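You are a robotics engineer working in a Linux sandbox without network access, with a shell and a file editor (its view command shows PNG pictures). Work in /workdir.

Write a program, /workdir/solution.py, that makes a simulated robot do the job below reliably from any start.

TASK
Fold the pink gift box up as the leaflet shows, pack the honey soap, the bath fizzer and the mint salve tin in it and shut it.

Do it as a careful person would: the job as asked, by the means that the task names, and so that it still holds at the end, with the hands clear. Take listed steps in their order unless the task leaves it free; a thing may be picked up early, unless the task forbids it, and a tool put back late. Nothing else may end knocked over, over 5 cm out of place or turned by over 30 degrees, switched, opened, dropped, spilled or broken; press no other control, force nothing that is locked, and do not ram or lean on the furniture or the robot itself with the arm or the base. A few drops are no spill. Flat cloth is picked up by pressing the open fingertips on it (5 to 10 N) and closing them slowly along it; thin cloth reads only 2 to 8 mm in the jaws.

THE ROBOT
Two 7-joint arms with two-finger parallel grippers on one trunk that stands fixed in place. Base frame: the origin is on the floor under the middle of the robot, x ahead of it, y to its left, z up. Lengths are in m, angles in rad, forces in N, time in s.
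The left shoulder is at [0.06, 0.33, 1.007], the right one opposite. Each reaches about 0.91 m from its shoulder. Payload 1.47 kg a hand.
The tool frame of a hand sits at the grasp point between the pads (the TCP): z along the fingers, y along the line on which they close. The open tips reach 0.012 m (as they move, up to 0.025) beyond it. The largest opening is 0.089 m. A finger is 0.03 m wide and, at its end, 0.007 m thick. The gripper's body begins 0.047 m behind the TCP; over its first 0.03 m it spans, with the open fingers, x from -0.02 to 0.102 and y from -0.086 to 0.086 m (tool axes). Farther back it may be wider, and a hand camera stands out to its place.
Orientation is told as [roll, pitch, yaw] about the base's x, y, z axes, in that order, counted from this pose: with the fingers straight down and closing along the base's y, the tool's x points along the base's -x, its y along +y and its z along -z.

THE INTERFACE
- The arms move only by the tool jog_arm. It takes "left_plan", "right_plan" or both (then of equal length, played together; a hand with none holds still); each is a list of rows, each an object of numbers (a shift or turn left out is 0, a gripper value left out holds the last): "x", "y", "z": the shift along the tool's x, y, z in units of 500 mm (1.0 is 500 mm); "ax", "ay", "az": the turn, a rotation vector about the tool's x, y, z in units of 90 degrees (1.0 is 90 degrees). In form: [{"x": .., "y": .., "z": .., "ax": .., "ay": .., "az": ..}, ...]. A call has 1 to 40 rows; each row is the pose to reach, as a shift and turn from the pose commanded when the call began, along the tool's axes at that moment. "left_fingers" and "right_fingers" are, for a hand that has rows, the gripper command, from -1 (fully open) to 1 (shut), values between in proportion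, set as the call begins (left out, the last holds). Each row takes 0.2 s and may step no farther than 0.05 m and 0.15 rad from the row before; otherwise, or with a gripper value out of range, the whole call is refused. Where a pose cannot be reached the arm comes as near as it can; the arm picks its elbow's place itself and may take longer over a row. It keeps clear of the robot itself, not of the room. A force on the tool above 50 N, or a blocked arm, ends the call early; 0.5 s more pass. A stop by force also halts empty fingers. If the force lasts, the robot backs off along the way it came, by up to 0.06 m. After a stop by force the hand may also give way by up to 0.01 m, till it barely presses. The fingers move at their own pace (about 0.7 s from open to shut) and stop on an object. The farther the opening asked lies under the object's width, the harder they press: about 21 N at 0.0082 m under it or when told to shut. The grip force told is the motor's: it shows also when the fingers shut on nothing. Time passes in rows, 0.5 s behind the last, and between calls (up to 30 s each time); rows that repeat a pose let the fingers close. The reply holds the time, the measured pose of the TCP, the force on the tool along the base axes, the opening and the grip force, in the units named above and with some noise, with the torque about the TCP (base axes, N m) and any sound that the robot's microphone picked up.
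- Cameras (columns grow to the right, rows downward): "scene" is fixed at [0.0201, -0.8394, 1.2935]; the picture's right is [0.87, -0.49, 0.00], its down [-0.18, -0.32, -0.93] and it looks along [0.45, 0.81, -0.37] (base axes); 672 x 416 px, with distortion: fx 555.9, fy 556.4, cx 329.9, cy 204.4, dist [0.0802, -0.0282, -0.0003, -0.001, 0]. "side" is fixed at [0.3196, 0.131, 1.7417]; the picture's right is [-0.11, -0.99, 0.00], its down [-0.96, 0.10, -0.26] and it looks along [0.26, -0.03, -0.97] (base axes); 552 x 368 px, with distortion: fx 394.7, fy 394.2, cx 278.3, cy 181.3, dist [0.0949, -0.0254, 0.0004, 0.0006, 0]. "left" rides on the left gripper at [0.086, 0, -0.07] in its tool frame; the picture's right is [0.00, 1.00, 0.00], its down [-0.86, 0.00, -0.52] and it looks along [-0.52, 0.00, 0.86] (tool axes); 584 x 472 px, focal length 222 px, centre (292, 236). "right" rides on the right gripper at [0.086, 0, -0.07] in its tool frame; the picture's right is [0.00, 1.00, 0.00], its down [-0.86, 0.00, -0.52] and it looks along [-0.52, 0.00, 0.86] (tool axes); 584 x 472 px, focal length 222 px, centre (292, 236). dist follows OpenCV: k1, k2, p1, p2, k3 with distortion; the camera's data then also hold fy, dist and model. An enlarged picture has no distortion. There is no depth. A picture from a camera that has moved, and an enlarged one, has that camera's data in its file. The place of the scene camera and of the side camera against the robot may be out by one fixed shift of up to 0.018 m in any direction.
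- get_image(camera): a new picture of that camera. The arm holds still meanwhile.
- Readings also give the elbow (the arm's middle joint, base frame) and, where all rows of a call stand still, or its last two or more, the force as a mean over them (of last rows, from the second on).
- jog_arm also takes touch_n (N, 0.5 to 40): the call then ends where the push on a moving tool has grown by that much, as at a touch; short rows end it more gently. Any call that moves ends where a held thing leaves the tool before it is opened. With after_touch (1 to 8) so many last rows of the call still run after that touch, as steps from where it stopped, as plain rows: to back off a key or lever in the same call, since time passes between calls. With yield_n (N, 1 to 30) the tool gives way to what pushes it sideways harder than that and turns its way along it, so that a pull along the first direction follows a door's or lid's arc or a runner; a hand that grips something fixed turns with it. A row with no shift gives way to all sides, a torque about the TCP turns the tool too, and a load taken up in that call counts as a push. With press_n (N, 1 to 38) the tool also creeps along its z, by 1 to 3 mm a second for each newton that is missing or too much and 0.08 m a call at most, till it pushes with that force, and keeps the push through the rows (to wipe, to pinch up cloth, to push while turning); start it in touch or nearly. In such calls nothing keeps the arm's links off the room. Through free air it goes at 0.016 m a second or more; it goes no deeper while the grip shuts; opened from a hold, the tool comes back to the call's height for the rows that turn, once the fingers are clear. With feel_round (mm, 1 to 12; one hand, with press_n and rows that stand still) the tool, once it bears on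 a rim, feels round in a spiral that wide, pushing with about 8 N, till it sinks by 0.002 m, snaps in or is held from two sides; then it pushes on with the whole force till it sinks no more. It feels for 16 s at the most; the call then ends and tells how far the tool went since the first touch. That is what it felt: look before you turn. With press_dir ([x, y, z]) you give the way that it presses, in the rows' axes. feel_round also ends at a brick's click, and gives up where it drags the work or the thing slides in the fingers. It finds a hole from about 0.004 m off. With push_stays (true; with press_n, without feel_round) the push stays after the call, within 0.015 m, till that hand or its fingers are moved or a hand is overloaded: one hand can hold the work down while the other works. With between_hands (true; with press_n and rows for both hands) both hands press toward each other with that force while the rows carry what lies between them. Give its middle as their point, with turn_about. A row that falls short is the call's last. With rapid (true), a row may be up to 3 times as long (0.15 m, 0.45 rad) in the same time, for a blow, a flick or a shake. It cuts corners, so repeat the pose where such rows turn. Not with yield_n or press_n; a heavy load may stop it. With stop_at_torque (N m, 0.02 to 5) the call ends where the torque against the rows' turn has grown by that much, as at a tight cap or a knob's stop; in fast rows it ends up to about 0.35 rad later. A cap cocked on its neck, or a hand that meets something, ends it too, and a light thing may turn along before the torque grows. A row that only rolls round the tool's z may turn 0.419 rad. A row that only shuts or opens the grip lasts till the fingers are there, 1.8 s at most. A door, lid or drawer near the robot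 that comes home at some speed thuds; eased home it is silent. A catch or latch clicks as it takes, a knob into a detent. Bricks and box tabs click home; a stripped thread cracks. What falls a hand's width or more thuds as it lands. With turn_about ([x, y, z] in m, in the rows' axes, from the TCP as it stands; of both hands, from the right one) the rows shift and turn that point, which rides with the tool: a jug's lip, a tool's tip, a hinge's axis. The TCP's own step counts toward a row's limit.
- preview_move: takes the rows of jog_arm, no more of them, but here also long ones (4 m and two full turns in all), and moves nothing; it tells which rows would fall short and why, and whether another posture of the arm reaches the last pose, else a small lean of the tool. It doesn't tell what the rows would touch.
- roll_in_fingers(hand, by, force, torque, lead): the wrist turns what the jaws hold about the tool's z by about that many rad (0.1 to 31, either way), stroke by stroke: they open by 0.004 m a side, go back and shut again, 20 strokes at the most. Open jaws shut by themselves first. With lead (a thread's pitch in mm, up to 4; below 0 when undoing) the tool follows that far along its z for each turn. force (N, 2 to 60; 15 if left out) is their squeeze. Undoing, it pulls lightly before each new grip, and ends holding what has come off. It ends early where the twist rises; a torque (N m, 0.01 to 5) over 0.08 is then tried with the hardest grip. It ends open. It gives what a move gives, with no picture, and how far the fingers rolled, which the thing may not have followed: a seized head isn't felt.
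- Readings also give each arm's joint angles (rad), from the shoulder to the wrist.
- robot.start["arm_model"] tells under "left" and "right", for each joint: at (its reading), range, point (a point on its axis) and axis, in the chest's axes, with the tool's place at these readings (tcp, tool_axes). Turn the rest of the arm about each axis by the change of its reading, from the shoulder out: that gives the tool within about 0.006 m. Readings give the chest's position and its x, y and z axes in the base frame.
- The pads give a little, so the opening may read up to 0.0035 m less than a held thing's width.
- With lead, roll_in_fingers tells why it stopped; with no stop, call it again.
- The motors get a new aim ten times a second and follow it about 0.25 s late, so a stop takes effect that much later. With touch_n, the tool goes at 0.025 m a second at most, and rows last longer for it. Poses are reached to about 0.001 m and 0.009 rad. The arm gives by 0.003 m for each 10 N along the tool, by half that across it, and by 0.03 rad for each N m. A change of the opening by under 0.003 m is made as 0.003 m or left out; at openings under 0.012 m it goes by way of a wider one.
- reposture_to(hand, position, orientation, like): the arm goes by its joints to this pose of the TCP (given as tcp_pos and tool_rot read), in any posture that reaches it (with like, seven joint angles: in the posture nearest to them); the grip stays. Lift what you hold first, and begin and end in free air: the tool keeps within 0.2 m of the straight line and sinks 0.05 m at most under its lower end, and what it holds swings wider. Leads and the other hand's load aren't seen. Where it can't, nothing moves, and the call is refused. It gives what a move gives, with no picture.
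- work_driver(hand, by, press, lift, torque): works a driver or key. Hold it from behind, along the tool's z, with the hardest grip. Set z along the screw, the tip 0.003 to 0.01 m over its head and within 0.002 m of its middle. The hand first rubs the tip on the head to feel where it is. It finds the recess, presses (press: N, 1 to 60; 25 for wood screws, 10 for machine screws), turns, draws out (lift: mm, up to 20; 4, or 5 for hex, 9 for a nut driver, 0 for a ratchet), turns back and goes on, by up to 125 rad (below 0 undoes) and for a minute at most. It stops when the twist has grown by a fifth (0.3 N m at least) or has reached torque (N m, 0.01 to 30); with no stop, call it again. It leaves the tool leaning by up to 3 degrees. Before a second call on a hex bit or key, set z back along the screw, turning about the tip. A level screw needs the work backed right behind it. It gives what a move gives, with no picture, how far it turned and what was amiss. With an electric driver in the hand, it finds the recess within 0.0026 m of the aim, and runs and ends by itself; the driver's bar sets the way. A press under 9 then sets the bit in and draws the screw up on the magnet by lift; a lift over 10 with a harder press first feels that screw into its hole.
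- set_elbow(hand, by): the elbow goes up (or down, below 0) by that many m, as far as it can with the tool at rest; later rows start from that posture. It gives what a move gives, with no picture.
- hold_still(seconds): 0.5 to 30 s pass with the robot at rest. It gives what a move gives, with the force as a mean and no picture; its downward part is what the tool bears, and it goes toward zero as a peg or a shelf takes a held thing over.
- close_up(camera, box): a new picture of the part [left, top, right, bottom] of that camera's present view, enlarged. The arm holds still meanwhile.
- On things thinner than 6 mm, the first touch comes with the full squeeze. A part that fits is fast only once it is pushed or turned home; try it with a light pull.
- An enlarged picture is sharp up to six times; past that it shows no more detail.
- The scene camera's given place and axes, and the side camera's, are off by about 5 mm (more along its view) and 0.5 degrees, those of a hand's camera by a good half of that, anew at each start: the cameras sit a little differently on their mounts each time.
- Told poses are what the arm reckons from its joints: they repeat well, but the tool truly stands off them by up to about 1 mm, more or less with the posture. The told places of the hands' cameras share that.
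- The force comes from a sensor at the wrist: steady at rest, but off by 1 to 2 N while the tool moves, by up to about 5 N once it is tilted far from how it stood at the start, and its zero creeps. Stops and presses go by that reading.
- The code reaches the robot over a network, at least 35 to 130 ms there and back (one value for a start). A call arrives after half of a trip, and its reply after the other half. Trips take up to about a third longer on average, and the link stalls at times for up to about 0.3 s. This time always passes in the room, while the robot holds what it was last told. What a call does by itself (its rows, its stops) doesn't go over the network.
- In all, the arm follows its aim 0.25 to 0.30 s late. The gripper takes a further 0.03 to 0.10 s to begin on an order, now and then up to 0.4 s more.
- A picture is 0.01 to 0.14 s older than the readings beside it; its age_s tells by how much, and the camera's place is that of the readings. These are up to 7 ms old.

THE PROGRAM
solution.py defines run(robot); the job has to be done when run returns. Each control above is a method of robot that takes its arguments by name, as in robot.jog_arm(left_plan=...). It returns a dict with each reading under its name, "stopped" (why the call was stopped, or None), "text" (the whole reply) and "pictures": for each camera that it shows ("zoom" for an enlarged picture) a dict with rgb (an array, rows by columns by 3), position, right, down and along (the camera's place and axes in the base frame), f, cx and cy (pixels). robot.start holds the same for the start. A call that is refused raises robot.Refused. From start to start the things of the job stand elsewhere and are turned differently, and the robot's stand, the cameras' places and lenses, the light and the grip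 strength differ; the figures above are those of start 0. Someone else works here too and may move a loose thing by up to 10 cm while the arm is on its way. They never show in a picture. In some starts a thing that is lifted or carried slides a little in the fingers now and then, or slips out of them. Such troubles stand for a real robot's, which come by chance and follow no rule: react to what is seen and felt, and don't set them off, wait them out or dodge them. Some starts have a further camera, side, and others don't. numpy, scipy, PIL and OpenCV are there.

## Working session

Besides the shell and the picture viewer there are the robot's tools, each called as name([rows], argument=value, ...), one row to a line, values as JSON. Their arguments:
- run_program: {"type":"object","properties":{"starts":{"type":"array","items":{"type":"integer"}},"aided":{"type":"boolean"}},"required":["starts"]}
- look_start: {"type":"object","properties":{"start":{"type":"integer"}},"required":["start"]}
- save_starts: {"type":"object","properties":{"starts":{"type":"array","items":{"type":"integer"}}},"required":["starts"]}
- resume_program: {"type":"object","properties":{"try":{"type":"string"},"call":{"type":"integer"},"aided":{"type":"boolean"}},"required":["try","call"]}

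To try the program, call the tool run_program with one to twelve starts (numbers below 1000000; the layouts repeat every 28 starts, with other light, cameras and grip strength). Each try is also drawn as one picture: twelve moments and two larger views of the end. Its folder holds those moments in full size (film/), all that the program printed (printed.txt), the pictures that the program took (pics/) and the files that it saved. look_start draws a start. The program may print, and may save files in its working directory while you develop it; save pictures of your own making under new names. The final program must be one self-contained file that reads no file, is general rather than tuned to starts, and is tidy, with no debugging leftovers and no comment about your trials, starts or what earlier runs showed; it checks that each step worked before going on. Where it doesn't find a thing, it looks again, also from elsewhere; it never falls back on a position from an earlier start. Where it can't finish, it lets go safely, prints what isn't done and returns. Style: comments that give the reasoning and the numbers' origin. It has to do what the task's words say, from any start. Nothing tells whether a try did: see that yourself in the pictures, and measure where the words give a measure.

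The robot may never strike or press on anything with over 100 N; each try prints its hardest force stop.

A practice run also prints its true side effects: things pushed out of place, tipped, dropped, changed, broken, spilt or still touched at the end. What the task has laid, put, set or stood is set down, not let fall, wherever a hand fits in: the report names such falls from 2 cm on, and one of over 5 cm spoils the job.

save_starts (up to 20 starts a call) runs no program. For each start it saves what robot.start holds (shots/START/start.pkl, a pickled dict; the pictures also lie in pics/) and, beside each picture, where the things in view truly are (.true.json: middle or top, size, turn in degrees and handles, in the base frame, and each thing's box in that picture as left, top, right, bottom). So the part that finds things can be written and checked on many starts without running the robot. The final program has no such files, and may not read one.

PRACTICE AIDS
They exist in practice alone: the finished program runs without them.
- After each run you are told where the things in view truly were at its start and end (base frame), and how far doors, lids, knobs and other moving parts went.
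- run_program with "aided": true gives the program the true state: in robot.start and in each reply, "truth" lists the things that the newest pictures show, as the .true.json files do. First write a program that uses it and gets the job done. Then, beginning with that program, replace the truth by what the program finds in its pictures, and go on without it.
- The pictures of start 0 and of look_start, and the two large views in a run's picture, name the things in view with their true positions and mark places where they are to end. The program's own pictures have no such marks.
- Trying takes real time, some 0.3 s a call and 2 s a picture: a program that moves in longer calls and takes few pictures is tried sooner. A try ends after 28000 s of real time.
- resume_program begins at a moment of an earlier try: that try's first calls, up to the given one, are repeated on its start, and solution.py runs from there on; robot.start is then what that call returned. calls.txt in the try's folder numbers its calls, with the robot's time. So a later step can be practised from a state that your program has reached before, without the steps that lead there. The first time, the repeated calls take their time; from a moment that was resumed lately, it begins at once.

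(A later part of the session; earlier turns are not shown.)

View /workdir/runs/077_start1150/film.png

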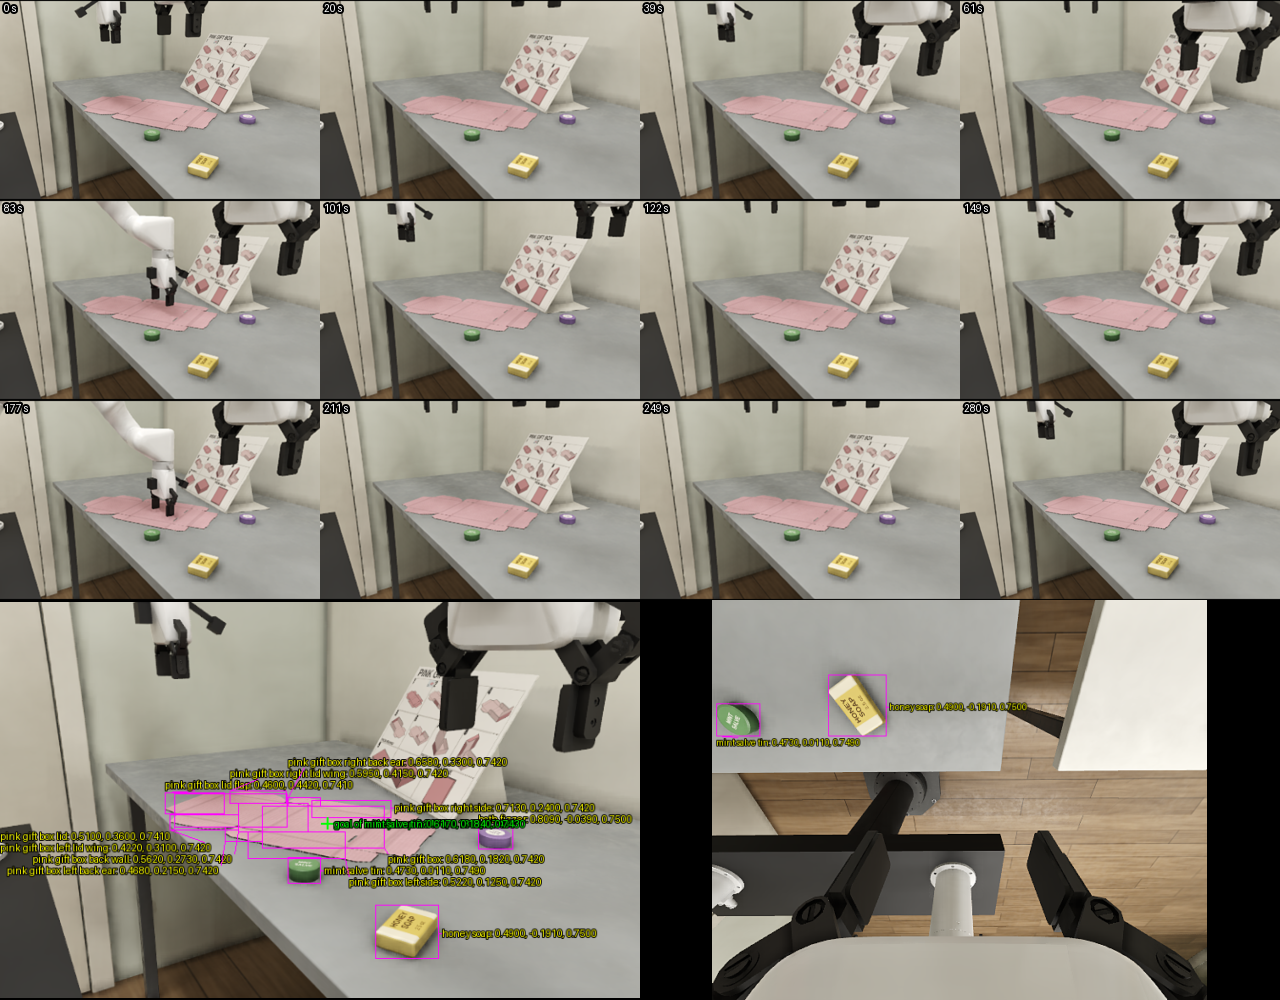

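```bash
cd /workdir && cat runs/077_start1150/calls.txt | tr '\n' ';' | cut -c1-5000; echo; ls runs/077_start1150/pics | grep png | tr '\n' ' '; ls dev dev/src; wc -l dev/src/*
```

```text
1 5.5 s reposture_to;2 11.0 s reposture_to;3 11.1 s get_image;4 11.2 s get_image;5 15.5 s reposture_to;6 19.6 s reposture_to;7 19.7 s get_image;8 19.7 s get_image;9 24.0 s reposture_to;10 26.7 s reposture_to;11 26.8 s get_image;12 29.0 s jog_arm;13 33.1 s jog_arm;14 34.7 s jog_arm;15 36.2 s jog_arm;16 37.5 s jog_arm;17 39.3 s reposture_to;18 41.4 s reposture_to;19 41.5 s get_image;20 43.7 s reposture_to;21 43.7 s get_image;22 47.1 s reposture_to;23 47.1 s get_image;24 51.6 s reposture_to;25 51.6 s get_image;26 54.0 s reposture_to;27 54.0 s get_image;28 58.5 s reposture_to;29 61.3 s reposture_to;30 64.2 s reposture_to;31 64.2 s get_image;32 64.3 s get_image;33 68.5 s reposture_to;34 72.7 s reposture_to;35 72.8 s get_image;36 72.8 s get_image;37 77.8 s reposture_to;38 80.7 s reposture_to;39 80.7 s get_image;40 83.1 s jog_arm;41 87.1 s jog_arm;42 88.6 s jog_arm;43 90.0 s jog_arm;44 91.5 s jog_arm;45 93.0 s reposture_to;46 95.2 s reposture_to;47 95.2 s get_image;48 96.6 s reposture_to;49 96.7 s get_image;50 100.8 s reposture_to;51 100.8 s get_image;52 105.3 s reposture_to;53 105.4 s get_image;54 107.5 s reposture_to;55 107.6 s get_image;56 112.0 s reposture_to;57 114.8 s reposture_to;58 117.8 s reposture_to;59 117.8 s get_image;60 117.9 s get_image;61 122.1 s reposture_to;62 126.3 s reposture_to;63 126.4 s get_image;64 126.4 s get_image;65 130.6 s reposture_to;66 133.3 s reposture_to;67 133.4 s get_image;68 135.6 s jog_arm;69 139.7 s jog_arm;70 141.3 s jog_arm;71 142.7 s jog_arm;72 143.8 s jog_arm;73 144.9 s jog_arm;74 146.7 s jog_arm;75 149.0 s reposture_to;76 152.6 s reposture_to;77 155.5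 s reposture_to;78 155.5 s get_image;79 155.6 s get_image;80 159.8 s reposture_to;81 164.0 s reposture_to;82 164.0 s get_image;83 164.1 s get_image;84 168.2 s reposture_to;85 171.0 s reposture_to;86 171.0 s get_image;87 173.3 s jog_arm;88 177.4 s jog_arm;89 179.0 s jog_arm;90 180.3 s jog_arm;91 182.5 s jog_arm;92 184.9 s reposture_to;93 187.0 s reposture_to;94 187.1 s get_image;95 189.3 s reposture_to;96 189.3 s get_image;97 193.4 s reposture_to;98 193.5 s get_image;99 197.9 s reposture_to;100 198.0 s get_image;101 200.3 s reposture_to;102 200.3 s get_image;103 204.7 s reposture_to;104 208.3 s reposture_to;105 211.2 s reposture_to;106 211.2 s get_image;107 211.2 s get_image;108 215.5 s reposture_to;109 219.6 s reposture_to;110 219.7 s get_image;111 219.7 s get_image;112 223.9 s reposture_to;113 226.7 s reposture_to;114 226.7 s get_image;115 228.9 s jog_arm;116 233.0 s jog_arm;117 234.6 s jog_arm;118 236.1 s jog_arm;119 237.2 s jog_arm;120 238.3 s jog_arm;121 240.1 s jog_arm;122 242.4 s reposture_to;123 246.0 s reposture_to;124 249.0 s reposture_to;125 249.1 s get_image;126 249.1 s get_image;127 253.3 s reposture_to;128 257.5 s reposture_to;129 257.6 s get_image;130 257.6 s get_image;131 261.8 s reposture_to;132 264.5 s reposture_to;133 264.6 s get_image;134 266.8 s jog_arm;135 270.9 s jog_arm;136 272.5 s jog_arm;137 274.0 s jog_arm;138 275.1 s jog_arm;139 276.3 s jog_arm;140 278.2 s jog_arm;141 279.9 s reposture_to;

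000_left.png 000_right.png 000_scene.png 000_side.png 005_left.png 006_right.png 010_left.png 011_right.png 015_left.png 025_right.png 027_right.png 030_right.png 032_right.png 035_right.png 040_left.png 041_right.png 045_left.png 046_right.png 050_left.png 061_right.png 063_right.png 066_right.png 068_right.png 071_right.png 076_left.png 077_right.png 081_left.png 082_right.png 086_left.png 099_left.png 100_right.png 104_left.png 105_right.png 109_left.png 119_right.png 121_right.png 123_right.png 126_right.png 128_right.png 133_left.png 134_right.png 137_left.png 138_right.png 142_left.png 155_left.png 156_right.png 159_left.png 160_right.png 164_left.png dev:
astdiff.py
bak
blank.png
e1.py
e10.py
e11.py
e12.py
e13.py
e14.py
e15.py
e16.py
e2.py
e3.py
e4.py
e5.py
e6.py
e7.py
e8.py
e9.py
exp.py
final.py
finds.pkl
geo.py
grip.png
inj_a.py
inj_b.py
kin.py
leaf.png
lib0.py
m2.py
mk.sh
mont.py
o1.py
o10.py
o11.py
o12.py
o13.py
o14.py
o15.py
o16.py
o17.py
o18.py
o19.py
o2.py
o20.py
o21.py
o3.py
o4.py
o5.py
o6.py
o7.py
o8.py
o9.py
off.py
offv.py
ov.py
ov2.py
pf.py
rs.py
run_final.py
scenes0.png
scenes1.png
shares.pkl
sides.png
src
sum.py
survey.py
t.png
vis.py

dev/src:
a_geom.py
b_motion.py
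c_blank.py
d_sight.py
dev_start0.py
dev_util.py
e_room.py
f_job.py
   210 dev/src/a_geom.py
   219 dev/src/b_motion.py
   127 dev/src/c_blank.py
   324 dev/src/d_sight.py
     1 dev/src/dev_start0.py
    79 dev/src/dev_util.py
    43 dev/src/e_room.py
  1087 dev/src/f_job.py
  2090 total
```

```bash
cd /workdir && sed -n 1,520p solution.py
```

```text
"""Folds the pink gift box as its leaflet shows, packs the soap, the fizzer and the tin in it and shuts it.

The box is a one-piece mailer of 3 mm corrugated card. Three of its properties shape the whole method:

- Its creases spring back, so each panel is bent well past square and held there (see at_rest).
- It is so light that a push on one panel only slides it, or bends a weaker crease. Panels are therefore pinched
  and twisted about their crease, with the table taking the reaction, or the other hand holds the box down.
- Lying flat, it offers nothing to pinch. The first panels are raised by a fingertip's friction on their cut edge.

Only the hand cameras are used. A model of the blank is fitted to their pictures, which gives the box's place and
the angles of its creases. The two arms disagree by a few millimetres, so each hand looks for itself before it acts.
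Every step ends with a check. If that fails, both hands let go, the box is found anew and the step is taken up
from the state it is seen to be in.

Lengths are in mm, angles in degrees and forces in N; they become the robot's own units only where it is called.
A pose is a pair: the TCP's place, and a matrix whose columns are the tool's axes.
"""
import re
from contextlib import suppress

import cv2
import numpy as np
from scipy.spatial.transform import Rotation

# ---------------------------------------------------------------------------------------------------------------------
# Geometry, and the shape of the arms and hands
# ---------------------------------------------------------------------------------------------------------------------

HANDS = ('left', 'right')
X, Y, Z = np.eye(3)
TOOL_AT_ZERO = np.diag([-1.0, 1.0, -1.0])  # the tool's axes when roll, pitch and yaw read 0
OPEN = 89                                  # the gripper's largest opening


def vec(*v):
    return np.array(v, float)


def unit(v):
    return np.asarray(v, float) / np.linalg.norm(v)


def sind(a):
    return np.sin(np.radians(a))


def cosd(a):
    return np.cos(np.radians(a))


def turn(axis, degrees):
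    return cv2.Rodrigues(unit(axis) * np.radians(degrees))[0]


def tool(z, x):
    """The tool's axes with the fingers along z and the camera on the side toward x."""
    z = unit(z)
    x = unit(np.asarray(x, float) - z * np.dot(x, z))
    return np.column_stack([x, np.cross(z, x), z])


def upright(heading):
    """Fingers straight down, with the camera on the side that this heading (counted from x) points to."""
    return tool(-Z, vec(cosd(heading), sind(heading), 0))


def tip_reach(width):
    """How far the tips stand beyond the TCP. They swing on 55 mm links: 12 mm out when open, 25 mm at the most."""
    return np.sqrt(55.0 ** 2 - (width / 2 - 9.0) ** 2) - 30.1


def fingertip(rot, toward, width):
    """In the tool's frame, the inner edge of that fingertip which lies farther toward a direction."""
    return vec(0, np.sign(rot[:, 1] @ toward) * width / 2, tip_reach(width))


def placed(point, rot, on_tool):
    """The pose that brings a point of the tool to a point in the room."""
    return np.asarray(point, float) - rot @ np.asarray(on_tool, float), rot


def raised(pose, height):
    return pose[0] + height * Z, pose[1]


def backed(pose, by):
    """The pose drawn back along the fingers."""
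    return pose[0] - by * pose[1][:, 2], pose[1]


class Frame:
    """Where a thing lies on the table: the middle of its underside, and its turn about the vertical."""

    def __init__(self, origin, yaw):
        self.origin, self.yaw = np.array(origin, float), float(yaw)
        self.rot = turn(Z, yaw)

    def tipped(self, pivot, degrees):
        """The frame tipped about its own x through a pivot."""
        frame = Frame(self.origin, self.yaw)
        frame.rot = self.rot @ turn(X, degrees)
        frame.origin = self.point(pivot) - frame.rot @ pivot
        return frame

    def point(self, p):
        return np.asarray(p, float) @ self.rot.T + self.origin

    def local(self, p):
        return (np.asarray(p, float) - self.origin) @ self.rot

    def pose(self, point, rot, on_tool=(0, 0, 0)):
        return placed(self.point(point), self.rot @ rot, on_tool)


def between(start, goal):
    """Frames from one to another, no more than 15 mm and 4 degrees apart."""
    count = 2 + int(max(abs(goal.yaw - start.yaw) / 4, np.linalg.norm(goal.origin - start.origin) / 15))
    return [Frame(start.origin + t * (goal.origin - start.origin), start.yaw + t * (goal.yaw - start.yaw))
            for t in np.linspace(0, 1, count)]


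class Chain:
    """An arm's kinematics, from the model that the robot gives. Joint angles are in rad.

    Left to itself, the arm may take a posture in which a long twist runs into a joint's limit. So postures are
    chosen here, as near as can be to REST: elbow up, wrist bent forward and all rolls in mid range.
    """
    REST = vec(0.3, 0.1, 0.0, 1.7, 0.0, 1.4, 0.0)
    WEIGHT = vec(0.3, 1.0, 3.0, 0.3, 1.0, 0.3, 0.1)  # the upper arm's roll counts most: it swings the elbow sideways

    def __init__(self, model, chest, axes):
        axes, chest = np.array(axes, float).T, 1000 * np.array(chest)
        self.at = np.array(model['at'])
        self.low, self.high = np.array(model['range']).T
        self.points = 1000 * np.array(model['point']) @ axes.T + chest
        self.axes = np.array([unit(axes @ a) for a in model['axis']])
        self.tcp = 1000 * axes @ model['tcp'] + chest
        self.rot = Rotation.from_matrix(axes @ np.array(model['tool_axes']).T).as_matrix()

    def forward(self, q):
        """The TCP, the tool's axes, and each joint's point and axis."""
        rot, shift, points, axes = np.eye(3), np.zeros(3), [], []
        for point, axis, angle in zip(self.points, self.axes, q - self.at):
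            points.append(rot @ point + shift)
            axes.append(rot @ axis)
            rot = rot @ cv2.Rodrigues(axis * angle)[0]
            shift = points[-1] - rot @ point
        return rot @ self.tcp + shift, rot @ self.rot, np.array(points), np.array(axes)

    def solve(self, pose, q, relax=40):
        """Damped least squares from q: the joint angles, and by how much they miss (1 rad counts as 300 mm).

        For the first relax rounds the arm's spare freedom is drawn toward REST.
        """
        q = np.array(q, float)
        for i in range(relax + 20):
            p, rot, points, axes = self.forward(q)
            miss = np.r_[pose[0] - p, 300 * cv2.Rodrigues(pose[1] @ rot.T)[0].ravel()]
            if i >= relax and np.linalg.norm(miss) < 0.1:
                break
            jac = np.vstack([np.cross(axes, p - points).T, 300 * axes.T])
            inverse = jac.T @ np.linalg.inv(jac @ jac.T + 100 * np.eye(6))
            step = inverse @ miss
            if i < relax:
                pull = 0.2 * self.WEIGHT * (self.REST - q)
                step += pull - inverse @ (jac @ pull)
            step *= min(1.0, 0.4 / max(np.abs(step).max(), 1e-9))
            q = np.clip(q + step, self.low + 0.03, self.high - 0.03)
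        return q, np.linalg.norm(miss)

    def posture(self, pose):
        """The easiest posture for a pose. The last roll can go either way round, so it is begun from three sides."""
        found = [self.solve(pose, np.r_[self.REST[:6], roll]) for roll in (-2.0, 0.0, 2.0)]
        return min(found, key=lambda f: f[1] + self.WEIGHT @ (f[0] - self.REST) ** 2)


def hand_blocks(width):
    """The hand as blocks (ranges of the tool's x, y and z), measured on the gripper.

    First the camera, its bracket, the block opposite it, the body and the wrist; then for each finger its
    plate (31 x 6.3 mm), the rib on its back, its link and its knuckle.
    """
    tip, half = tip_reach(width), width / 2
    blocks = [(72, 109, -15, 15, -102, -63), (38, 80, -7, 7, -132, -88), (-61, -25, -18, 18, -118, -79),
              (-25, 25, -52, 52, -100, -47), (-38, 38, -52, 52, -250, -100)]
    for x, y0, y1, z0, z1 in ((15.5, half, half + 6.3, tip - 43, tip),
                              (8.3, half, half + 12.7, tip - 43, tip - 9),
                              (14, 0.75 * half, half + 22, -50, tip - 43),
                              (10, half, 51 + 0.4 * width, -55 - 0.35 * width, tip - 56)):
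        blocks += [(-x, x, y0, y1, z0, z1), (-x, x, -y1, -y0, z0, z1)]
    return np.array(blocks, float).reshape(-1, 3, 2)


def block_points(block, spacing):
    """Points on a block's faces."""
    lines = [np.linspace(a, b, int((b - a) / spacing) + 2) for a, b in block]
    grid = np.stack(np.meshgrid(*lines), -1).reshape(-1, 3)
    return grid[np.any((grid == block[:, 0]) | (grid == block[:, 1]), axis=1)]


def hand_points(pose, width, spacing):
    return np.vstack([block_points(b, spacing) for b in hand_blocks(width)]) @ pose[1].T + pose[0]


def gap_to_hand(points, pose, width):
    """How near the nearest of the points comes to a hand in this pose."""
    local = ((points - pose[0]) @ pose[1])[:, None]
    blocks = hand_blocks(width)
    outside = np.maximum(np.maximum(blocks[:, :, 0] - local, local - blocks[:, :, 1]), 0)
    return np.sqrt((outside ** 2).sum(-1).min())


# ---------------------------------------------------------------------------------------------------------------------
# Moving the hands
# ---------------------------------------------------------------------------------------------------------------------

class Trouble(Exception):
    """A step has not gone as it should."""


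class Refusal(Trouble):
    """The arm cannot make a move; nothing was hit."""


def check(condition, complaint):
    if not condition:
        raise Trouble(complaint)


class Hand:
    """One arm with its gripper and its camera.

    aim is the pose last commanded, from which the robot counts the rows of the next call. loaded tells that the
    fingers are meant to hold something. cast and mount are the camera's colour cast and its offset from its told place.
    """
    GIVE = 0.6  # mm for each N by which the commanded pose stays below the true one after a press

    def __init__(self, rig, name):
        self.rig, self.name, self.chain = rig, name, rig.chains[name]
        self.side = 1 if name == 'left' else -1
        self.aim = self.pose
        self.loaded = False
        self.cast, self.mount = None, np.zeros(6)

    def read(self, key):
        return np.array(self.rig.state[f'{self.name}_{key}'])

    @property
    def pose(self):
        return (1000 * self.read('tcp_pos'),
                Rotation.from_euler('xyz', self.read('tool_rot')).as_matrix() @ TOOL_AT_ZERO)

    @property
    def width(self):
        return 1000 * float(self.read('width'))

    @property
    def force(self):
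        return self.read('contact_force')

    def where(self, on_tool):
        p, rot = self.pose
        return p + rot @ np.asarray(on_tool, float)

    def look(self):
        picture = self.rig.call('get_image', camera=self.name)['pictures'][self.name]
        return View(self, picture)

    def attitude(self, rot):
        """A tool's lean from upright (a rotation vector) and its heading.

        The heading is counted from where this arm's last joint meets its limit, so that no turn passes through there.
        """
        axis = np.cross(-Z, rot[:, 2])
        lean = axis * np.arccos(np.clip(-rot[2, 2], -1, 1)) / max(np.linalg.norm(axis), 1e-9)
        x, y, _ = cv2.Rodrigues(-lean)[0] @ rot[:, 0]
        least = -200 if self.side > 0 else -135
        return np.r_[lean, (np.degrees(np.arctan2(y, x)) - least) % 360 + least]

    def in_reach(self, pose):
        """A quick test, with lengths from the arm's model.

        The wrist bends 247 mm behind the TCP and 76 mm off the tool's axis. That point lies 649 mm from the shoulder
        when the arm is stretched, and about 240 mm when it is folded.
        """
        x, y, z = (self.chain.points[0] - pose[0]) @ pose[1] + 247 * Z
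        return 240 < np.hypot(np.hypot(x, y) - 76, z) < 640

    def drawn_in(self, pose):
        """The pose, shifted level toward the shoulder as far as it takes to bring it within reach."""
        inward = unit((self.chain.points[0] - pose[0]) * (1, 1, 0))
        return next(filter(self.in_reach, [(pose[0] + by * inward, pose[1]) for by in range(0, 400, 10)]), pose)

    def can_take(self, pose):
        """Whether the arm reaches a pose with 0.6 rad of its last joint's range to spare."""
        if not self.in_reach(pose):
            return False
        posture, miss = self.chain.posture(pose)
        return miss < 1 and abs(posture[6]) < 2.5

    def row(self, pose):
        """A pose as a row of jog_arm: from the aim, along the tool's axes, in units of 500 mm and 90 degrees."""
        p, rot = self.aim
        shift = rot.T @ (pose[0] - p) / 500
        twist = cv2.Rodrigues(rot.T @ pose[1])[0].ravel() / (np.pi / 2)
        return dict(zip(('x', 'y', 'z', 'ax', 'ay', 'az'), np.r_[shift, twist].tolist()))

    def false_alarm(self, stop):
        """Half-open fingers that card pries apart count as holding it, and the robot stops when they come free."""
        return 'held thing' in stop and not self.loaded

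    def follow(self, *poses, step=35.0, swing=7.0, opening=None, rest=0, may_stop=False, **options):
        """Go through poses in rows of at most step and swing (0.2 s each), then stand for rest rows.

        Tells whether the end was reached. A stop on the way is Trouble unless may_stop is set.
        """
        path, last = [], self.aim
        for p, rot in poses:
            twist = cv2.Rodrigues(last[1].T @ rot)[0].ravel()
            count = int(np.ceil(max(np.linalg.norm(p - last[0]) / step,
                                    np.degrees(np.linalg.norm(twist)) / swing, 1)))
            path += [(last[0] + (p - last[0]) * t, last[1] @ cv2.Rodrigues(twist * t)[0])
                     for t in np.arange(1, count + 1) / count]
            last = p, rot
        path += [last] * rest
        if opening is not None:
            options[f'{self.name}_fingers'] = float(np.clip(1 - 2 * opening / OPEN, -1, 1))
        false_alarms = 0
        while path:
            part = path[:40]  # the most that one call takes
            reply = self.rig.call('jog_arm', **{f'{self.name}_plan': [self.row(p) for p in part]}, **options)
            stop = reply['stopped'] or ('out of reach' if 'out of reach' in reply['text'] else None)
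            if not stop:
                self.aim, path = part[-1], path[40:]
                continue
            self.aim = self.pose
            if self.false_alarm(stop) and false_alarms < 4:
                false_alarms += 1
                done = re.search(r'row (\d+)', stop)
                path = path[int(done.group(1)) - 1 if done else 0:]
            elif may_stop:
                return False
            else:
                raise (Trouble if reply['stopped'] else Refusal)(f'the {self.name} hand was stopped ({stop})')
        return True

    def shift(self, by, **options):
        return self.follow((self.aim[0] + np.asarray(by, float), self.aim[1]), **options)

    def grip(self, opening):
        self.follow(opening=opening, rest=3)

    def approach(self, pose):
        """The last stretch to a pose, guarded: brushing past card takes less than 12 N, landing on it more."""
        self.follow(pose, step=5, touch_n=12)

    def touch(self, by, newtons=3.0):
        """Creep on until something is felt; tells whether it was. A moving tool's reading is off by up to 2 N."""
        return not self.shift(by, step=2.5, touch_n=newtons, may_stop=True)

    def press(self, newtons, rows=8, shift=(0, 0, 0)):
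        """Press straight down, and go on pressing while the other hand works."""
        self.shift(shift, rest=rows, press_n=newtons, push_stays=True, press_dir=(self.aim[1].T @ -Z).tolist())
        self.aim = self.pose

    def let_up(self, by):
        """End a press, and rise by so much more."""
        self.shift((by + self.GIVE * max(self.force[2], 0)) * Z)
        self.aim = self.pose

    def sweep(self, pose, **options):
        """Straight to a pose, turning the way round that the wrist allows."""
        start, end = (np.r_[p, self.attitude(rot)] for p, rot in (self.aim, pose))
        count = 2 + int(max(abs(end[6] - start[6]) / 20, np.linalg.norm(end[3:6] - start[3:6]) / 0.35))
        way = np.linspace(start, end, count)[1:]
        return self.follow(*[(w[:3], cv2.Rodrigues(w[3:6])[0] @ upright(w[6])) for w in way], **options)

    def travel(self, pose, then=(), height=0):
        """Through free air, by way of height, to a pose, in a posture that also suits the poses that follow."""
        if self.aim[0][2] < height - 1:
            with suppress(Refusal):  # where a joint's limit ends the rise, the move by the joints gets clear of it
                self.follow(self.drawn_in(raised(self.aim, height - self.aim[0][2])))
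        above = raised(pose, max(height - pose[0][2], 0))
        poses = [above, *then]
        posture = self.chain.posture(poses[-1])[0]
        for earlier in poses[-2::-1]:
            posture = self.chain.solve(earlier, posture, relax=5)[0]
        angles = Rotation.from_matrix(above[1] @ TOOL_AT_ZERO.T).as_euler('xyz')
        try:
            stop = self.rig.call('reposture_to', hand=self.name, position=(above[0] / 1000).tolist(),
                                 orientation=angles.tolist(), like=posture.tolist())['stopped']
        except Refusal:
            self.sweep(above)
        else:
            self.aim = self.pose if stop else above
            if stop and self.false_alarm(stop):
                self.sweep(above)
            elif stop:
                raise Trouble(f'the {self.name} hand was stopped ({stop})')
        if above[0][2] > pose[0][2]:
            self.follow(pose)


class Rig:
    """The robot, its newest readings, and the number of clicks that its microphone has heard."""

    def __init__(self, robot):
        self.robot, self.state, self.clicks = robot, dict(robot.start), 0
        start = robot.start
        self.chains = {h: Chain(start['arm_model'][h], start['chest position'], start['chest axes']) for h in HANDS}
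        self.hands = self.left, self.right = [Hand(self, h) for h in HANDS]

    def call(self, control, **arguments):
        try:
            reply = getattr(self.robot, control)(**arguments)
        except self.robot.Refused as refusal:
            raise Refusal(str(refusal)) from refusal
        self.state.update(reply)
        self.clicks += sum(line.count('click') for line in reply['text'].split('\n') if 'heard' in line)
        return reply

    def wait(self, seconds):
        self.call('hold_still', seconds=seconds)


# ---------------------------------------------------------------------------------------------------------------------
# The model of the box
# ---------------------------------------------------------------------------------------------------------------------
# The box's frame lies under the middle of its base, with the sides toward +-x, the front wall toward -y and the lid
# toward +y. All sizes are measured on the flat blank. A crease's angle is 0 when flat and 90 when folded square.
# Parts that come in pairs are named (name, s), where s is the sign of their x.

HALF_X, HALF_Y = 86.5, 81.5  # from the middle of the base to its creases
EAR_Y = 78.2                 # the ears' creases are set in by the card's thickness
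WALL = 49.1                  # the walls' height
MID = 1.5                    # half the card's thickness: it bends about its middle layer

SIDE, FRONT_EAR, BACK_EAR, WING = ({s: (name, s) for s in (-1, 1)}
                                   for name in ('side', 'front ear', 'back ear', 'wing'))

# The front wall is double: 'front' is its outer half, 'rim' the narrow top and 'inner' the half that carries the tabs.
# Its creases rest in these shapes after the first curl, after the press on the rim, and after a roll that was given up.
CURLED = {'front': 25, 'rim': 26, 'inner': 12}
RIM_BROKEN = {'front': 52, 'rim': 52, 'inner': 12}
HALF_ROLLED = {'front': 52, 'rim': 48, 'inner': 55}
SHUT = {'back': 90, 'lid': 90, 'flap': 90}


def at_rest(angle):
    """Where a crease of this card comes to rest after it has been held at an angle for about 10 s.

    It is elastic up to 17 degrees and keeps 68 % of what is beyond that, so staying square takes about 149 degrees.
    """
    return 0.68 * (angle - 17)


def likely_shapes(crease):
    """The shapes that work on a crease may leave behind, whether or not it came off; the least folded first."""
    if crease == 'front':
        return [dict.fromkeys(CURLED, 0), CURLED, RIM_BROKEN, HALF_ROLLED]
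    if crease == 'lid':
        sprung = ((20, 0, 70), (37, 0, 70), (50, 0, 70), (50, 25, 70), (50, 48, 70), (70, 55, 70), (85, 65, 70),
                  (88, 78, 90), (88, 85, 20))
        return [dict(zip(SHUT, angles)) for angles in sprung] + [SHUT]
    ear = -10, 30, 60, 87
    angles = {'side': (0, 15, 45, 70, 88), 'front ear': ear, 'back ear': ear, 'back': (0, 12, 19, 26, 33, 40, 47),
              'wing': (0, 45, 70, 88), 'flap': (0, 25, 48, 70)}
    return [{crease: angle} for angle in angles[crease if isinstance(crease, str) else crease[0]]]


def cut_panels():
    """name: (parent, point on its crease, way out from the crease, outline), all on the flat blank."""
    def across(y0, x0, y1, x1):
        return [(-x0, y0), (x0, y0), (x1, y1), (-x1, y1)]

    panels = {'base': (None, None, None, across(-HALF_Y, HALF_X, HALF_Y, HALF_X)),
              'front': ('base', -HALF_Y * Y, -Y, across(-HALF_Y, 88.5, -130.6, 88.5)),
              'rim': ('front', -130.6 * Y, -Y, across(-130.6, 84, -137.3, 84)),
              'inner': ('rim', -137.3 * Y, -Y, across(-137.3, 84, -184.2, 81)),
              'back': ('base', HALF_Y * Y, Y, across(HALF_Y, HALF_X, 130.6, HALF_X)),
              'lid': ('back', 130.6 * Y, Y, across(130.6, 82.3, 284, 82.3)),
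              'flap': ('lid', 284 * Y, Y, across(284, 77, 324.5, 65.5))}
    side = [(HALF_X, -EAR_Y), (135.7, -EAR_Y), (135.7, EAR_Y), (HALF_X, EAR_Y)]
    front_ear = [(90, -EAR_Y), (134.2, -EAR_Y), (134.2, -116.5), (124.5, -137.5), (90, -137.5)]
    back_ear = [(89.5, EAR_Y), (133.5, EAR_Y), (133.5, 116), (124, 135.5), (89.5, 135.5)]
    wing = [(82.3 + s, 137.3 + s * s / 36.5) for s in np.linspace(0, 40.5, 6)] + [(122.8, 262), (82.3, 277)]
    for s in (-1, 1):
        for name, parent, crease, out, outline in ((SIDE[s], 'base', s * HALF_X * X, s * X, side),
                                                   (FRONT_EAR[s], SIDE[s], -EAR_Y * Y, -Y, front_ear),
                                                   (BACK_EAR[s], SIDE[s], EAR_Y * Y, Y, back_ear),
                                                   (WING[s], 'lid', s * 82.3 * X, s * X, wing)):
            panels[name] = parent, crease, out, [(s * x, y) for x, y in outline]
    return panels


PANELS = cut_panels()


def folded(name, angles):
    """Turn and shift that take a panel from the flat blank to its place at these crease angles."""
    parent, crease, out, _ = PANELS[name]
    if parent is None:
        return np.eye(3), np.zeros(3)
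    rot, shift = folded(parent, angles)
    bend, crease = turn(np.cross(out, Z), angles.get(name, 0)), crease + MID * Z
    return rot @ bend, shift + rot @ (crease - bend @ crease)


def pinch(box, angles, name, spot, way, camera):
    """The pose of a hand that pinches a panel.

    The tips' spot, the fingers' way and the camera's side are told on the flat blank, so the pose follows the panel
    as it folds, and a series of such poses twists it about its crease.
    """
    rot, shift = folded(name, angles)
    return box.pose(rot @ vec(*spot, MID) + shift, rot @ tool(way, camera), (0, 0, tip_reach(2 * MID)))


def edge_samples(outline):
    corners = np.c_[outline, np.full(len(outline), MID)]
```

```bash
cd /workdir && sed -n 520,905p solution.py
```

```text
    corners = np.c_[outline, np.full(len(outline), MID)]
    samples = []
    for a, b in zip(corners, np.roll(corners, -1, axis=0)):
        count = int(np.linalg.norm(b - a) / 5)
        samples += [(a + (b - a) * (i + 0.5) / count, unit(b - a), Z) for i in range(count)]
    return np.array(samples)


def is_cut(x, y):
    """An edge that belongs to one panel alone is cut, and shows the card's white core; one shared is a crease."""
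    return sum(cv2.pointPolygonTest(np.float32(panel[3]), (x, y), True) > -0.2 for panel in PANELS.values()) == 1


EDGE_SAMPLES = {name: edge_samples(panel[3]) for name, panel in PANELS.items()}
IS_CUT = np.array([is_cut(x, y) for samples in EDGE_SAMPLES.values() for x, y, _ in samples[:, 0]])


def edges(box, angles):
    """Points every 5 mm along all panels' edges, the edges' directions and the panels' normals."""
    parts = []
    for name, samples in EDGE_SAMPLES.items():
        rot, shift = folded(name, angles)
        parts.append(samples @ (box.rot @ rot).T + np.outer((1, 0, 0), box.point(shift)))
    return np.vstack(parts).transpose(1, 0, 2)


def slabs(box, angles):
    """For each panel, the corners of its two faces, lower and upper in turn."""
    for name, panel in PANELS.items():
        rot, shift = folded(name, angles)
        yield box.point(np.array([(x, y, z) for x, y in panel[3] for z in (0, 2 * MID)]) @ rot.T + shift)


# ---------------------------------------------------------------------------------------------------------------------
# Seeing
# ---------------------------------------------------------------------------------------------------------------------
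# Colours are log ratios (red / green and blue / green) less those of the grey table, which takes out shade, exposure
# and the camera's cast. On that scale the card's red is about 0.25, and that of the table 0.

IS_PINK = 0.11

# The share of the model's outline that a picture confirms. In the right place it is 0.7 or more, even in a close view
# with panels edge-on. A box shifted along one of its edges still agrees along that edge, which can make up nearly 0.6.
SURE, LIKELY, PASSABLE = 0.8, 0.62, 0.45

# How far a hand's camera may sit from its told place, by the robot's data: mm across and along the view, then degrees.
MOUNT_DOUBT = [3, 3, 7, 0.3, 0.3, 0.3]


def sample(image, pixels, mode=cv2.INTER_LINEAR):
    pixels = np.clip(pixels, -99, 9999).astype(np.float32)
    return cv2.remap(image, pixels[..., 0], pixels[..., 1], mode, borderValue=0)


def fill_hull(image, pixels):
    if len(pixels) > 2:
        hull = cv2.convexHull(np.round(8 * np.clip(pixels, -3000, 3000)).astype(np.int32))
        cv2.fillConvexPoly(image, hull, 1, shift=3)


def filled(like, contours):
    return cv2.drawContours(np.zeros(like.shape, np.uint8), contours, -1, 1, -1) > 0


def grown(mask, by):
    disc = cv2.getStructuringElement(cv2.MORPH_ELLIPSE, (2 * by + 1,) * 2)
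    return cv2.dilate(mask.astype(np.uint8), disc) > 0


class View:
    """A hand camera's picture. clear marks the pixels that count: not the robot, and not too dark to have a colour."""

    def __init__(self, hand, picture):
        self.hand = hand
        self.origin = 1000 * np.array(picture['position'])
        self.axes = np.column_stack([picture[k] for k in ('right', 'down', 'along')])
        self.focal, self.centre = picture['f'], vec(picture['cx'], picture['cy']) - 0.5
        red, green, blue = np.log(cv2.GaussianBlur(np.float32(picture['rgb']), (0, 0), 0.7) + 1).transpose(2, 0, 1)
        self.bright, self.red, self.blue = green, red - green, blue - green
        self.clear = ~grown(self.robot_in_view() | (np.maximum(red, green) < np.log(50)), 2)
        if hand.cast is None:  # the first picture is taken above the table
            table = self.plain_patches(0.13, 0.18)[0]
            hand.cast = np.median(self.red[table]), np.median(self.blue[table])
        self.red -= hand.cast[0]
        self.blue -= hand.cast[1]
        # Wood and the soap are reddish too, but lack the card's blue (0.04), and the fizzer has too much of it.
        self.pink = np.clip(self.red - np.maximum(abs(self.blue - 0.04) - 0.07, 0), 0, 0.3)

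    def plain_patches(self, red, blue):
        """The even regions that are grey to within these limits, the one most squarely below the camera first."""
        plain = np.hypot(*np.gradient(cv2.GaussianBlur(self.bright, (0, 0), 1.0))) < 0.013
        plain &= self.clear & (abs(self.red) < red) & (abs(self.blue) < blue)
        labels = cv2.connectedComponents(cv2.morphologyEx(np.uint8(plain), cv2.MORPH_OPEN, np.ones((3, 3))))[1]
        rays = self.rays(np.indices(labels.shape)[::-1].reshape(2, -1).T)
        steep = np.bincount(labels.ravel(), (rays[:, 2] / np.linalg.norm(rays, axis=1)) ** 8)[1:]
        return [labels == 1 + i for i in np.argsort(-steep)[:6]]

    def seen(self, points, mount=None):
        """Points in the camera's own frame, corrected for how it sits on its mount."""
        mount = self.hand.mount if mount is None else mount
        return ((points - self.origin) @ self.axes - mount[:3]) @ cv2.Rodrigues(np.radians(mount[3:]))[0]

    def project(self, points, mount=None):
        seen = self.seen(points, mount)
        return self.centre + self.focal * seen[..., :2] / np.maximum(seen[..., 2:], 1)

    def rays(self, pixels):
        rays = np.c_[(pixels - self.centre) / self.focal, np.ones(len(pixels))]
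        return rays @ cv2.Rodrigues(np.radians(self.hand.mount[3:]))[0].T @ self.axes.T

    @property
    def eye(self):
        return self.origin + self.axes @ self.hand.mount[:3]

    def on_level(self, rays, height):
        """Where rays from the camera meet a level plane."""
        return self.eye + rays * (height - self.eye[2]) / np.minimum(rays[:, 2:], -1e-3)

    def from_above(self, image, grid):
        """The picture laid out on a grid of points on the table."""
        return sample(np.float32(image), self.project(grid)) * (self.seen(grid)[..., 2] > 30)

    def robot_in_view(self):
        """What the hands and the arms (taken as 70 mm in radius) hide. A camera doesn't see itself or its bracket."""
        mask = np.zeros(self.bright.shape, np.uint8)
        for hand in self.hand.rig.hands:
            (p, rot), blocks = hand.pose, hand_blocks(hand.width)
            for block in blocks[2:] if hand is self.hand else blocks:
                points = block_points(block, 10) @ rot.T + p
                fill_hull(mask, self.project(points[self.seen(points)[:, 2] > 5]))
            joints = hand.chain.forward(hand.read('joint angles'))[2]
            links = np.vstack([np.linspace(joints[a], joints[b], 12) for a, b in ((1, 3), (3, 5))])
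            for (u, v), depth in zip(self.project(links), self.seen(links)[:, 2]):
                if depth > 60:
                    cv2.circle(mask, (int(u), int(v)), int(self.focal * 70 / depth), 1, -1)
        return mask > 0

    def drawing(self, box, angles):
        """The model's pink as this camera would see it, without the white cut edges, and which edge samples show."""
        points, ways, faces = edges(box, angles)
        pixels, shown = self.project(points), self.seen(points)[:, 2] > 30
        pink, white = np.zeros(self.bright.shape, np.uint8), IS_CUT.copy()
        for slab in slabs(box, angles):
            fill_hull(pink, self.project(slab))
            normal = unit(slab[1] - slab[0])
            up = int(normal @ (self.eye - slab[0]) > MID)
            face = np.zeros_like(pink)
            fill_hull(face, self.project(slab[up::2]))
            # How deep each sample lies behind this panel's near face; a panel's own samples lie MID behind it.
            behind = sample(face, pixels[None], cv2.INTER_NEAREST)[0] * ((points - slab[up]) @ normal) * (1 - 2 * up)
            shown &= behind < 4
            white &= behind < 1
        corners = [points + 2.8 * a * ways + MID * b * faces for a in (-1, 1) for b in (-1, 1)]
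        strips = np.zeros_like(pink)
        for strip in self.project(np.stack(corners, axis=1)[white & shown]):
            fill_hull(strips, strip)
        return pink > strips, shown

    def mismatch(self, box, angles):
        """Pink that sticks out of the model by over 5 px, and other colours inside it, as a share of its area.

        Only pink that is joined to the box counts, since the leaflet's drawings are pink too.
        """
        drawn = self.drawing(box, angles)[0]
        pink = (self.pink > IS_PINK) & self.clear
        patches = cv2.connectedComponents(np.uint8(drawn | pink))[1]
        stray = np.isin(patches, patches[drawn]) & ~grown(drawn, 5)
        bare = ~grown(~drawn | pink | ~self.clear, 2)
        return (stray.sum() + bare.sum()) / max(drawn.sum(), 1)

    def outline(self, box, angles):
        """The edge samples at which the model's pink ends in this picture: their indices, outward normals and pixels.

        At a crease the pink ends at the card's outermost face. At a cut edge it ends at the face toward the camera,
        and, where the white core shows wide enough, once more on the far side of that.
        """
        points, ways, faces = edges(box, angles)
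        pink, shown = self.drawing(box, angles)
        middle = self.project(points)
        along = self.project(points + ways) - middle
        across = along[:, ::-1] * (1, -1) / np.maximum(np.linalg.norm(along, axis=1), 1e-6)[:, None]
        thick = abs(np.sum((self.project(points + MID * faces) - middle) * across, axis=1))
        front = np.sign(np.sum(faces * (self.eye - points), axis=1))[:, None]
        to_front = np.sum((self.project(points + MID * faces * front) - middle) * across, axis=1)
        found = []
        for sign in (1, -1):
            normals, ends = sign * across, np.where(IS_CUT, sign * to_front, thick)
            for offset, allowed in ((ends, shown), (-ends, shown & IS_CUT & (ends > 1.5))):
                pixels = middle + normals * offset[:, None]
                line = pixels[:, None] + normals[:, None] * vec(-4, -2, 2, 3.5)[:, None]
                usable = allowed & (sample(np.uint8(pink), line, cv2.INTER_NEAREST) == (1, 1, 0, 0)).all(axis=1)
                usable &= sample(np.uint8(self.clear), line, cv2.INTER_NEAREST).all(axis=1)
                found.append((np.flatnonzero(usable), normals[usable], pixels[usable]))
        return [np.concatenate(part) for part in zip(*found)]

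    def pink_ends(self, pixels, normals, reach):
        """How many px along each normal the pink ends in the picture (nan where it doesn't within reach).

        An 8 px window slides along in half pixels. The sharpest step wins, the nearer one among equals, and the
        colour in the window's middle 5.5 px then places the step to a fraction of a pixel.
        """
        offsets = np.arange(-reach - 4, reach + 4.1, 0.5)
        line = pixels[:, None] + normals[:, None] * offsets[:, None]
        windows = np.lib.stride_tricks.sliding_window_view(sample(self.pink, line), 17, axis=1)
        inside, outside = windows[..., :5].mean(-1), windows[..., 12:].mean(-1)
        sharp = windows[..., 4:8].mean(-1) - windows[..., 9:13].mean(-1)
        sharp = np.where((inside > 0.12) & (outside < 0.09), sharp - 0.03 * abs(offsets[8:-8]) / reach, 0)
        pick = np.arange(len(pixels)), sharp.argmax(axis=1)
        share = (windows[pick][:, 3:14].mean(-1) - outside[pick]) / np.maximum(inside[pick] - outside[pick], 0.01)
        return np.where(sharp[pick] > 0.04, offsets[8 + pick[1]] + 5.5 * (share - 0.5), np.nan)


class Fit:
    """The model of the box fitted to pictures by its outline, starting from a place that is roughly right.

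    loose gives the creases that may change and by how much; height says the same of the table's height. For the hands
    in mounts, the camera's offset is fitted and set as well. The results are box, angles, matched (the number of
    outline samples within 2 px), score (those less all the others) and share (see SURE).
    """

    def __init__(self, views, box, angles, loose=None, mounts=(), height=0.01):
        loose = loose or {}
        start = np.r_[box.origin, box.yaw, [angles.get(n, 0) for n in loose], *[h.mount for h in mounts]]
        doubt = np.r_[15, 15, height, 5, list(loose.values()), MOUNT_DOUBT * len(mounts)]
        first_mount = 4 + len(loose)

        def model(state):
            return Frame(state[:3], state[3]), {**angles, **dict(zip(loose, state[4:]))}

        def mount(state, hand):
            return state[first_mount + 6 * mounts.index(hand):][:6] if hand in mounts else hand.mount

        state = start.copy()
        for reach in (16, 12, 8, 5, 3, 3):  # Gauss-Newton rounds, with an ever narrower search for the edges
            states = [state] + [state + 0.1 * e for e in np.eye(len(state))]
            points = [edges(*model(s))[0] for s in states]
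            rows, misses = [np.zeros((0, len(state)))], [np.zeros(0)]
            for view in views:
                index, normals, pixels = view.outline(*model(state))
                if len(index):
                    moved = np.array([view.project(p[index], mount(s, view.hand)) for p, s in zip(points, states)])
                    rows.append(np.sum((moved[1:] - moved[0]) * normals, axis=2).T / 0.1)
                    misses.append(view.pink_ends(pixels, normals, reach))
            rows, misses = np.vstack(rows), np.concatenate(misses)
            found = np.isfinite(misses)
            rows, misses, step = rows[found], misses[found], np.zeros(len(state))
            for _ in range(4):
                # Outliers lose their weight. Neighbours err together, so 25 samples count as one that is good to 1 px.
                weights = 0.04 / (1 + ((misses - rows @ step) / (0.3 * reach)) ** 2) ** 2
                information = rows.T @ (rows * weights[:, None]) + np.diag(doubt ** -2)
                step = np.linalg.solve(information, rows.T @ (weights * misses) + (start - state) / doubt ** 2)
            state += step
            for hand in mounts:
                hand.mount = mount(state, hand).copy()
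        self.box, self.angles = model(state)
        errors = abs(misses - rows @ step)
        self.matched = int(np.sum(errors < 2))
        self.score = 2 * self.matched - len(found)
        self.share = np.sum(errors < 4) / len(found) if self.matched >= 25 else 0.0


def match(views, masks, solids, near, yaws, radius, cell, size):
    """The frame within radius of near at which the solids' outlines best cover the masks, and how well they do.

    The masks are laid out on the table in cells. Outlines (of up to size from their middle) are slid over them; the
    mask's colour counts for an outline inside it, and against it in a band round it. A full cover gives about 1.
    """
    half, span, height = int(size / cell), int(radius / cell), near.origin[2]
    x, y = np.meshgrid(*[cell * np.arange(-half - span, half + span + 1)] * 2)
    grid = near.origin + np.dstack([x, y, 0 * x])
    evidence = [v.from_above(v.clear * np.where(m, 1, -1), grid) for v, m in zip(views, masks)]
    best = -np.inf, near, 0
    for yaw in yaws:
        score, area = 0, 1
        for view, colour in zip(views, evidence):
            shadow = np.zeros((2 * half + 1,) * 2, np.uint8)
            for solid in solids(Frame(near.origin, yaw)):
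                fill_hull(shadow, (view.on_level(solid - view.eye, height) - near.origin)[:, :2] / cell + half)
            template = np.float32(shadow + 0.5 * (shadow - 1.0 * grown(shadow, 7)))
            score += cv2.matchTemplate(colour, template, cv2.TM_CCORR)
            area += shadow.sum()
        if score.max() > best[0]:
            row, column = np.unravel_index(score.argmax(), score.shape)
            best = score.max(), Frame(grid[row + half, column + half], yaw), score.max() / area
    return best[1:]


def search_box(views, angles, near, yaws, radius):
    """The rough place of the box in a given shape, good enough to start a Fit from."""
    masks = [view.pink > IS_PINK for view in views]
    return match(views, masks, lambda frame: slabs(frame, angles), near, yaws, radius, 4.0, 400)[0]


class Good:
    """One of the things to pack.

    size is its length, width and height. hue is its colour's direction in the plane of red and blue, and vivid two
    thirds of that colour's strength in dull light, which tells it from pale things such as beige furniture. berth is
    its place in the box. frame is where it was last seen or put, and hold the hand's heading and lean while it is held.
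    """

    def __init__(self, name, size, hue, vivid, berth):
        self.name, self.size, self.hue, self.vivid, self.berth = name, vec(*size), hue, vivid, berth
        self.round, self.frame, self.hold = size[0] == size[1], None, None
        self.radius = size[0] / 2 if self.round else np.hypot(*size[:2]) / 2

    def solid(self, frame):
        angles = np.arange(0, 360, 15)
        ring = np.c_[cosd(angles), sind(angles)] if self.round else vec((1, 1), (1, -1), (-1, -1), (-1, 1))
        return [frame.point([(*corner, z) for corner in ring * self.size[:2] / 2 for z in (0, self.size[2])])]

    def in_berth(self, box):
        return Frame(box.point((*self.berth, 2 * MID)), box.yaw + 90)

    def overlap(self, frame, other, its_frame):
        """The area that this good and another would share."""
        shapes = [cv2.convexHull(np.float32(g.solid(f)[0][:, :2])) for g, f in ((self, frame), (other, its_frame))]
        return cv2.intersectConvexConvex(*shapes)[0]

    def blobs(self, view, strength, core=0.0):
        """The outlines of patches that have this good's hue at a given strength, and a fifth of them at core."""
        along = view.red * cosd(self.hue) + view.blue * sind(self.hue)
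        across = view.blue * cosd(self.hue) - view.red * sind(self.hue)
        mask = np.uint8(view.clear & (along > strength) & (abs(across) < 0.025 + 0.2 * along))
        mask = cv2.morphologyEx(mask, cv2.MORPH_CLOSE, np.ones((3, 3)))
        for blob in cv2.findContours(mask, cv2.RETR_EXTERNAL, cv2.CHAIN_APPROX_SIMPLE)[0]:
            if cv2.contourArea(blob) > 10 and np.percentile(along[filled(mask, [blob])], 80) > core:
                yield blob

    def find(self, views, height):
        """Its frame on a table of this height, or None unless about half of it shows.

        Strong patches of a fitting area are the candidates. The outline is matched to a weaker mask, which takes in
        the soap's pale ends. A find counts for less the farther it is from the camera and from the last known place.
        """
        best = 0.45, None
        for view in views:
            for blob in self.blobs(view, 0.13, self.vivid):
                rim = view.on_level(view.rays(cv2.convexHull(blob)[:, 0]), height + self.size[2] / 2)
                middle = vec(*(rim.min(0) + rim.max(0))[:2] / 2, height)
                away = np.linalg.norm(middle - view.origin)
                if 900 < cv2.contourArea(np.float32(rim[:, :2])) < 7000 and away < 650:
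                    frame, share = match([view], [filled(view.clear, list(self.blobs(view, 0.055)))], self.solid,
                                         Frame(middle, 0), [0] if self.round else range(0, 180, 2), 20, 1.0, 75)
                    moved = np.linalg.norm(middle - self.frame.origin) if self.frame else 0
                    best = max(best, (share - away / 4000 - moved / 2000, frame), key=lambda b: b[0])
        return best[1]


def the_goods():
    """The berths leave room along the box's x for the fingers, and along the walls for the lid's wings and flap."""
    return [Good('honey soap', (75, 46, 20), -76, 0.3, (-36, 0)),
            Good('mint salve tin', (47, 47, 19), -127, 0.15, (35, 31)),
            Good('bath fizzer', (50, 50, 20), 57, 0.2, (35, -26))]


class Table:
    """A map of the table's top, in 4 mm cells over all that the arms can reach.

    edge is the x of its front edge. to_obstacle tells how far each place is from things that stand up, such as the
    leaflet and the robot's own stand (out to x = 185); to_rim, how far it is from anything but free table.
    """
    CORNER, CELL, SHAPE = vec(150, -600), 4.0, (360, 215)

    def __init__(self, views, box, goods):
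        x, y = np.meshgrid(*[self.CELL * np.arange(n) for n in self.SHAPE[::-1]])
        self.grid = np.dstack([x, y, 0 * x]) + np.r_[self.CORNER, box.origin[2]]
        loose = grown(self.painted([*slabs(box, {}), *[g.solid(g.frame)[0] for g in goods]]), 6)
        bare = np.zeros(self.SHAPE, bool)
        for view in views:
            for patch in view.plain_patches(0.03, 0.04):
                patch = view.from_above(patch, self.grid) > 0.5
                if np.sum(patch & loose) > 100:  # the table is the plain grey that the box and the goods lie on
                    bare |= patch
        # The edge is where most rows of the map turn to bare table. Plain patches stop about 8 mm short of it.
        begins = np.sum(bare[:, 1:] & ~bare[:, :-1] & ~loose[:, 1:], axis=0)
        self.edge = self.grid[0, 1 + np.convolve(begins, (1, 1, 1), 'same').argmax(), 0] - 8
        # Whatever is neither counts as an obstacle, unseen parts included, but not specks under 24 mm.
        foreign = cv2.morphologyEx(np.uint8(~bare & ~loose), cv2.MORPH_OPEN, np.ones((6, 6))) > 0
        behind_edge = self.grid[..., 0] > self.edge + 16
        self.to_obstacle = self.distances(foreign & behind_edge | (self.grid[..., 0] < 185))
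        self.to_rim = self.distances(foreign | ~behind_edge)

    def painted(self, shapes):
        mask = np.zeros(self.SHAPE, np.uint8)
        for shape in shapes:
```

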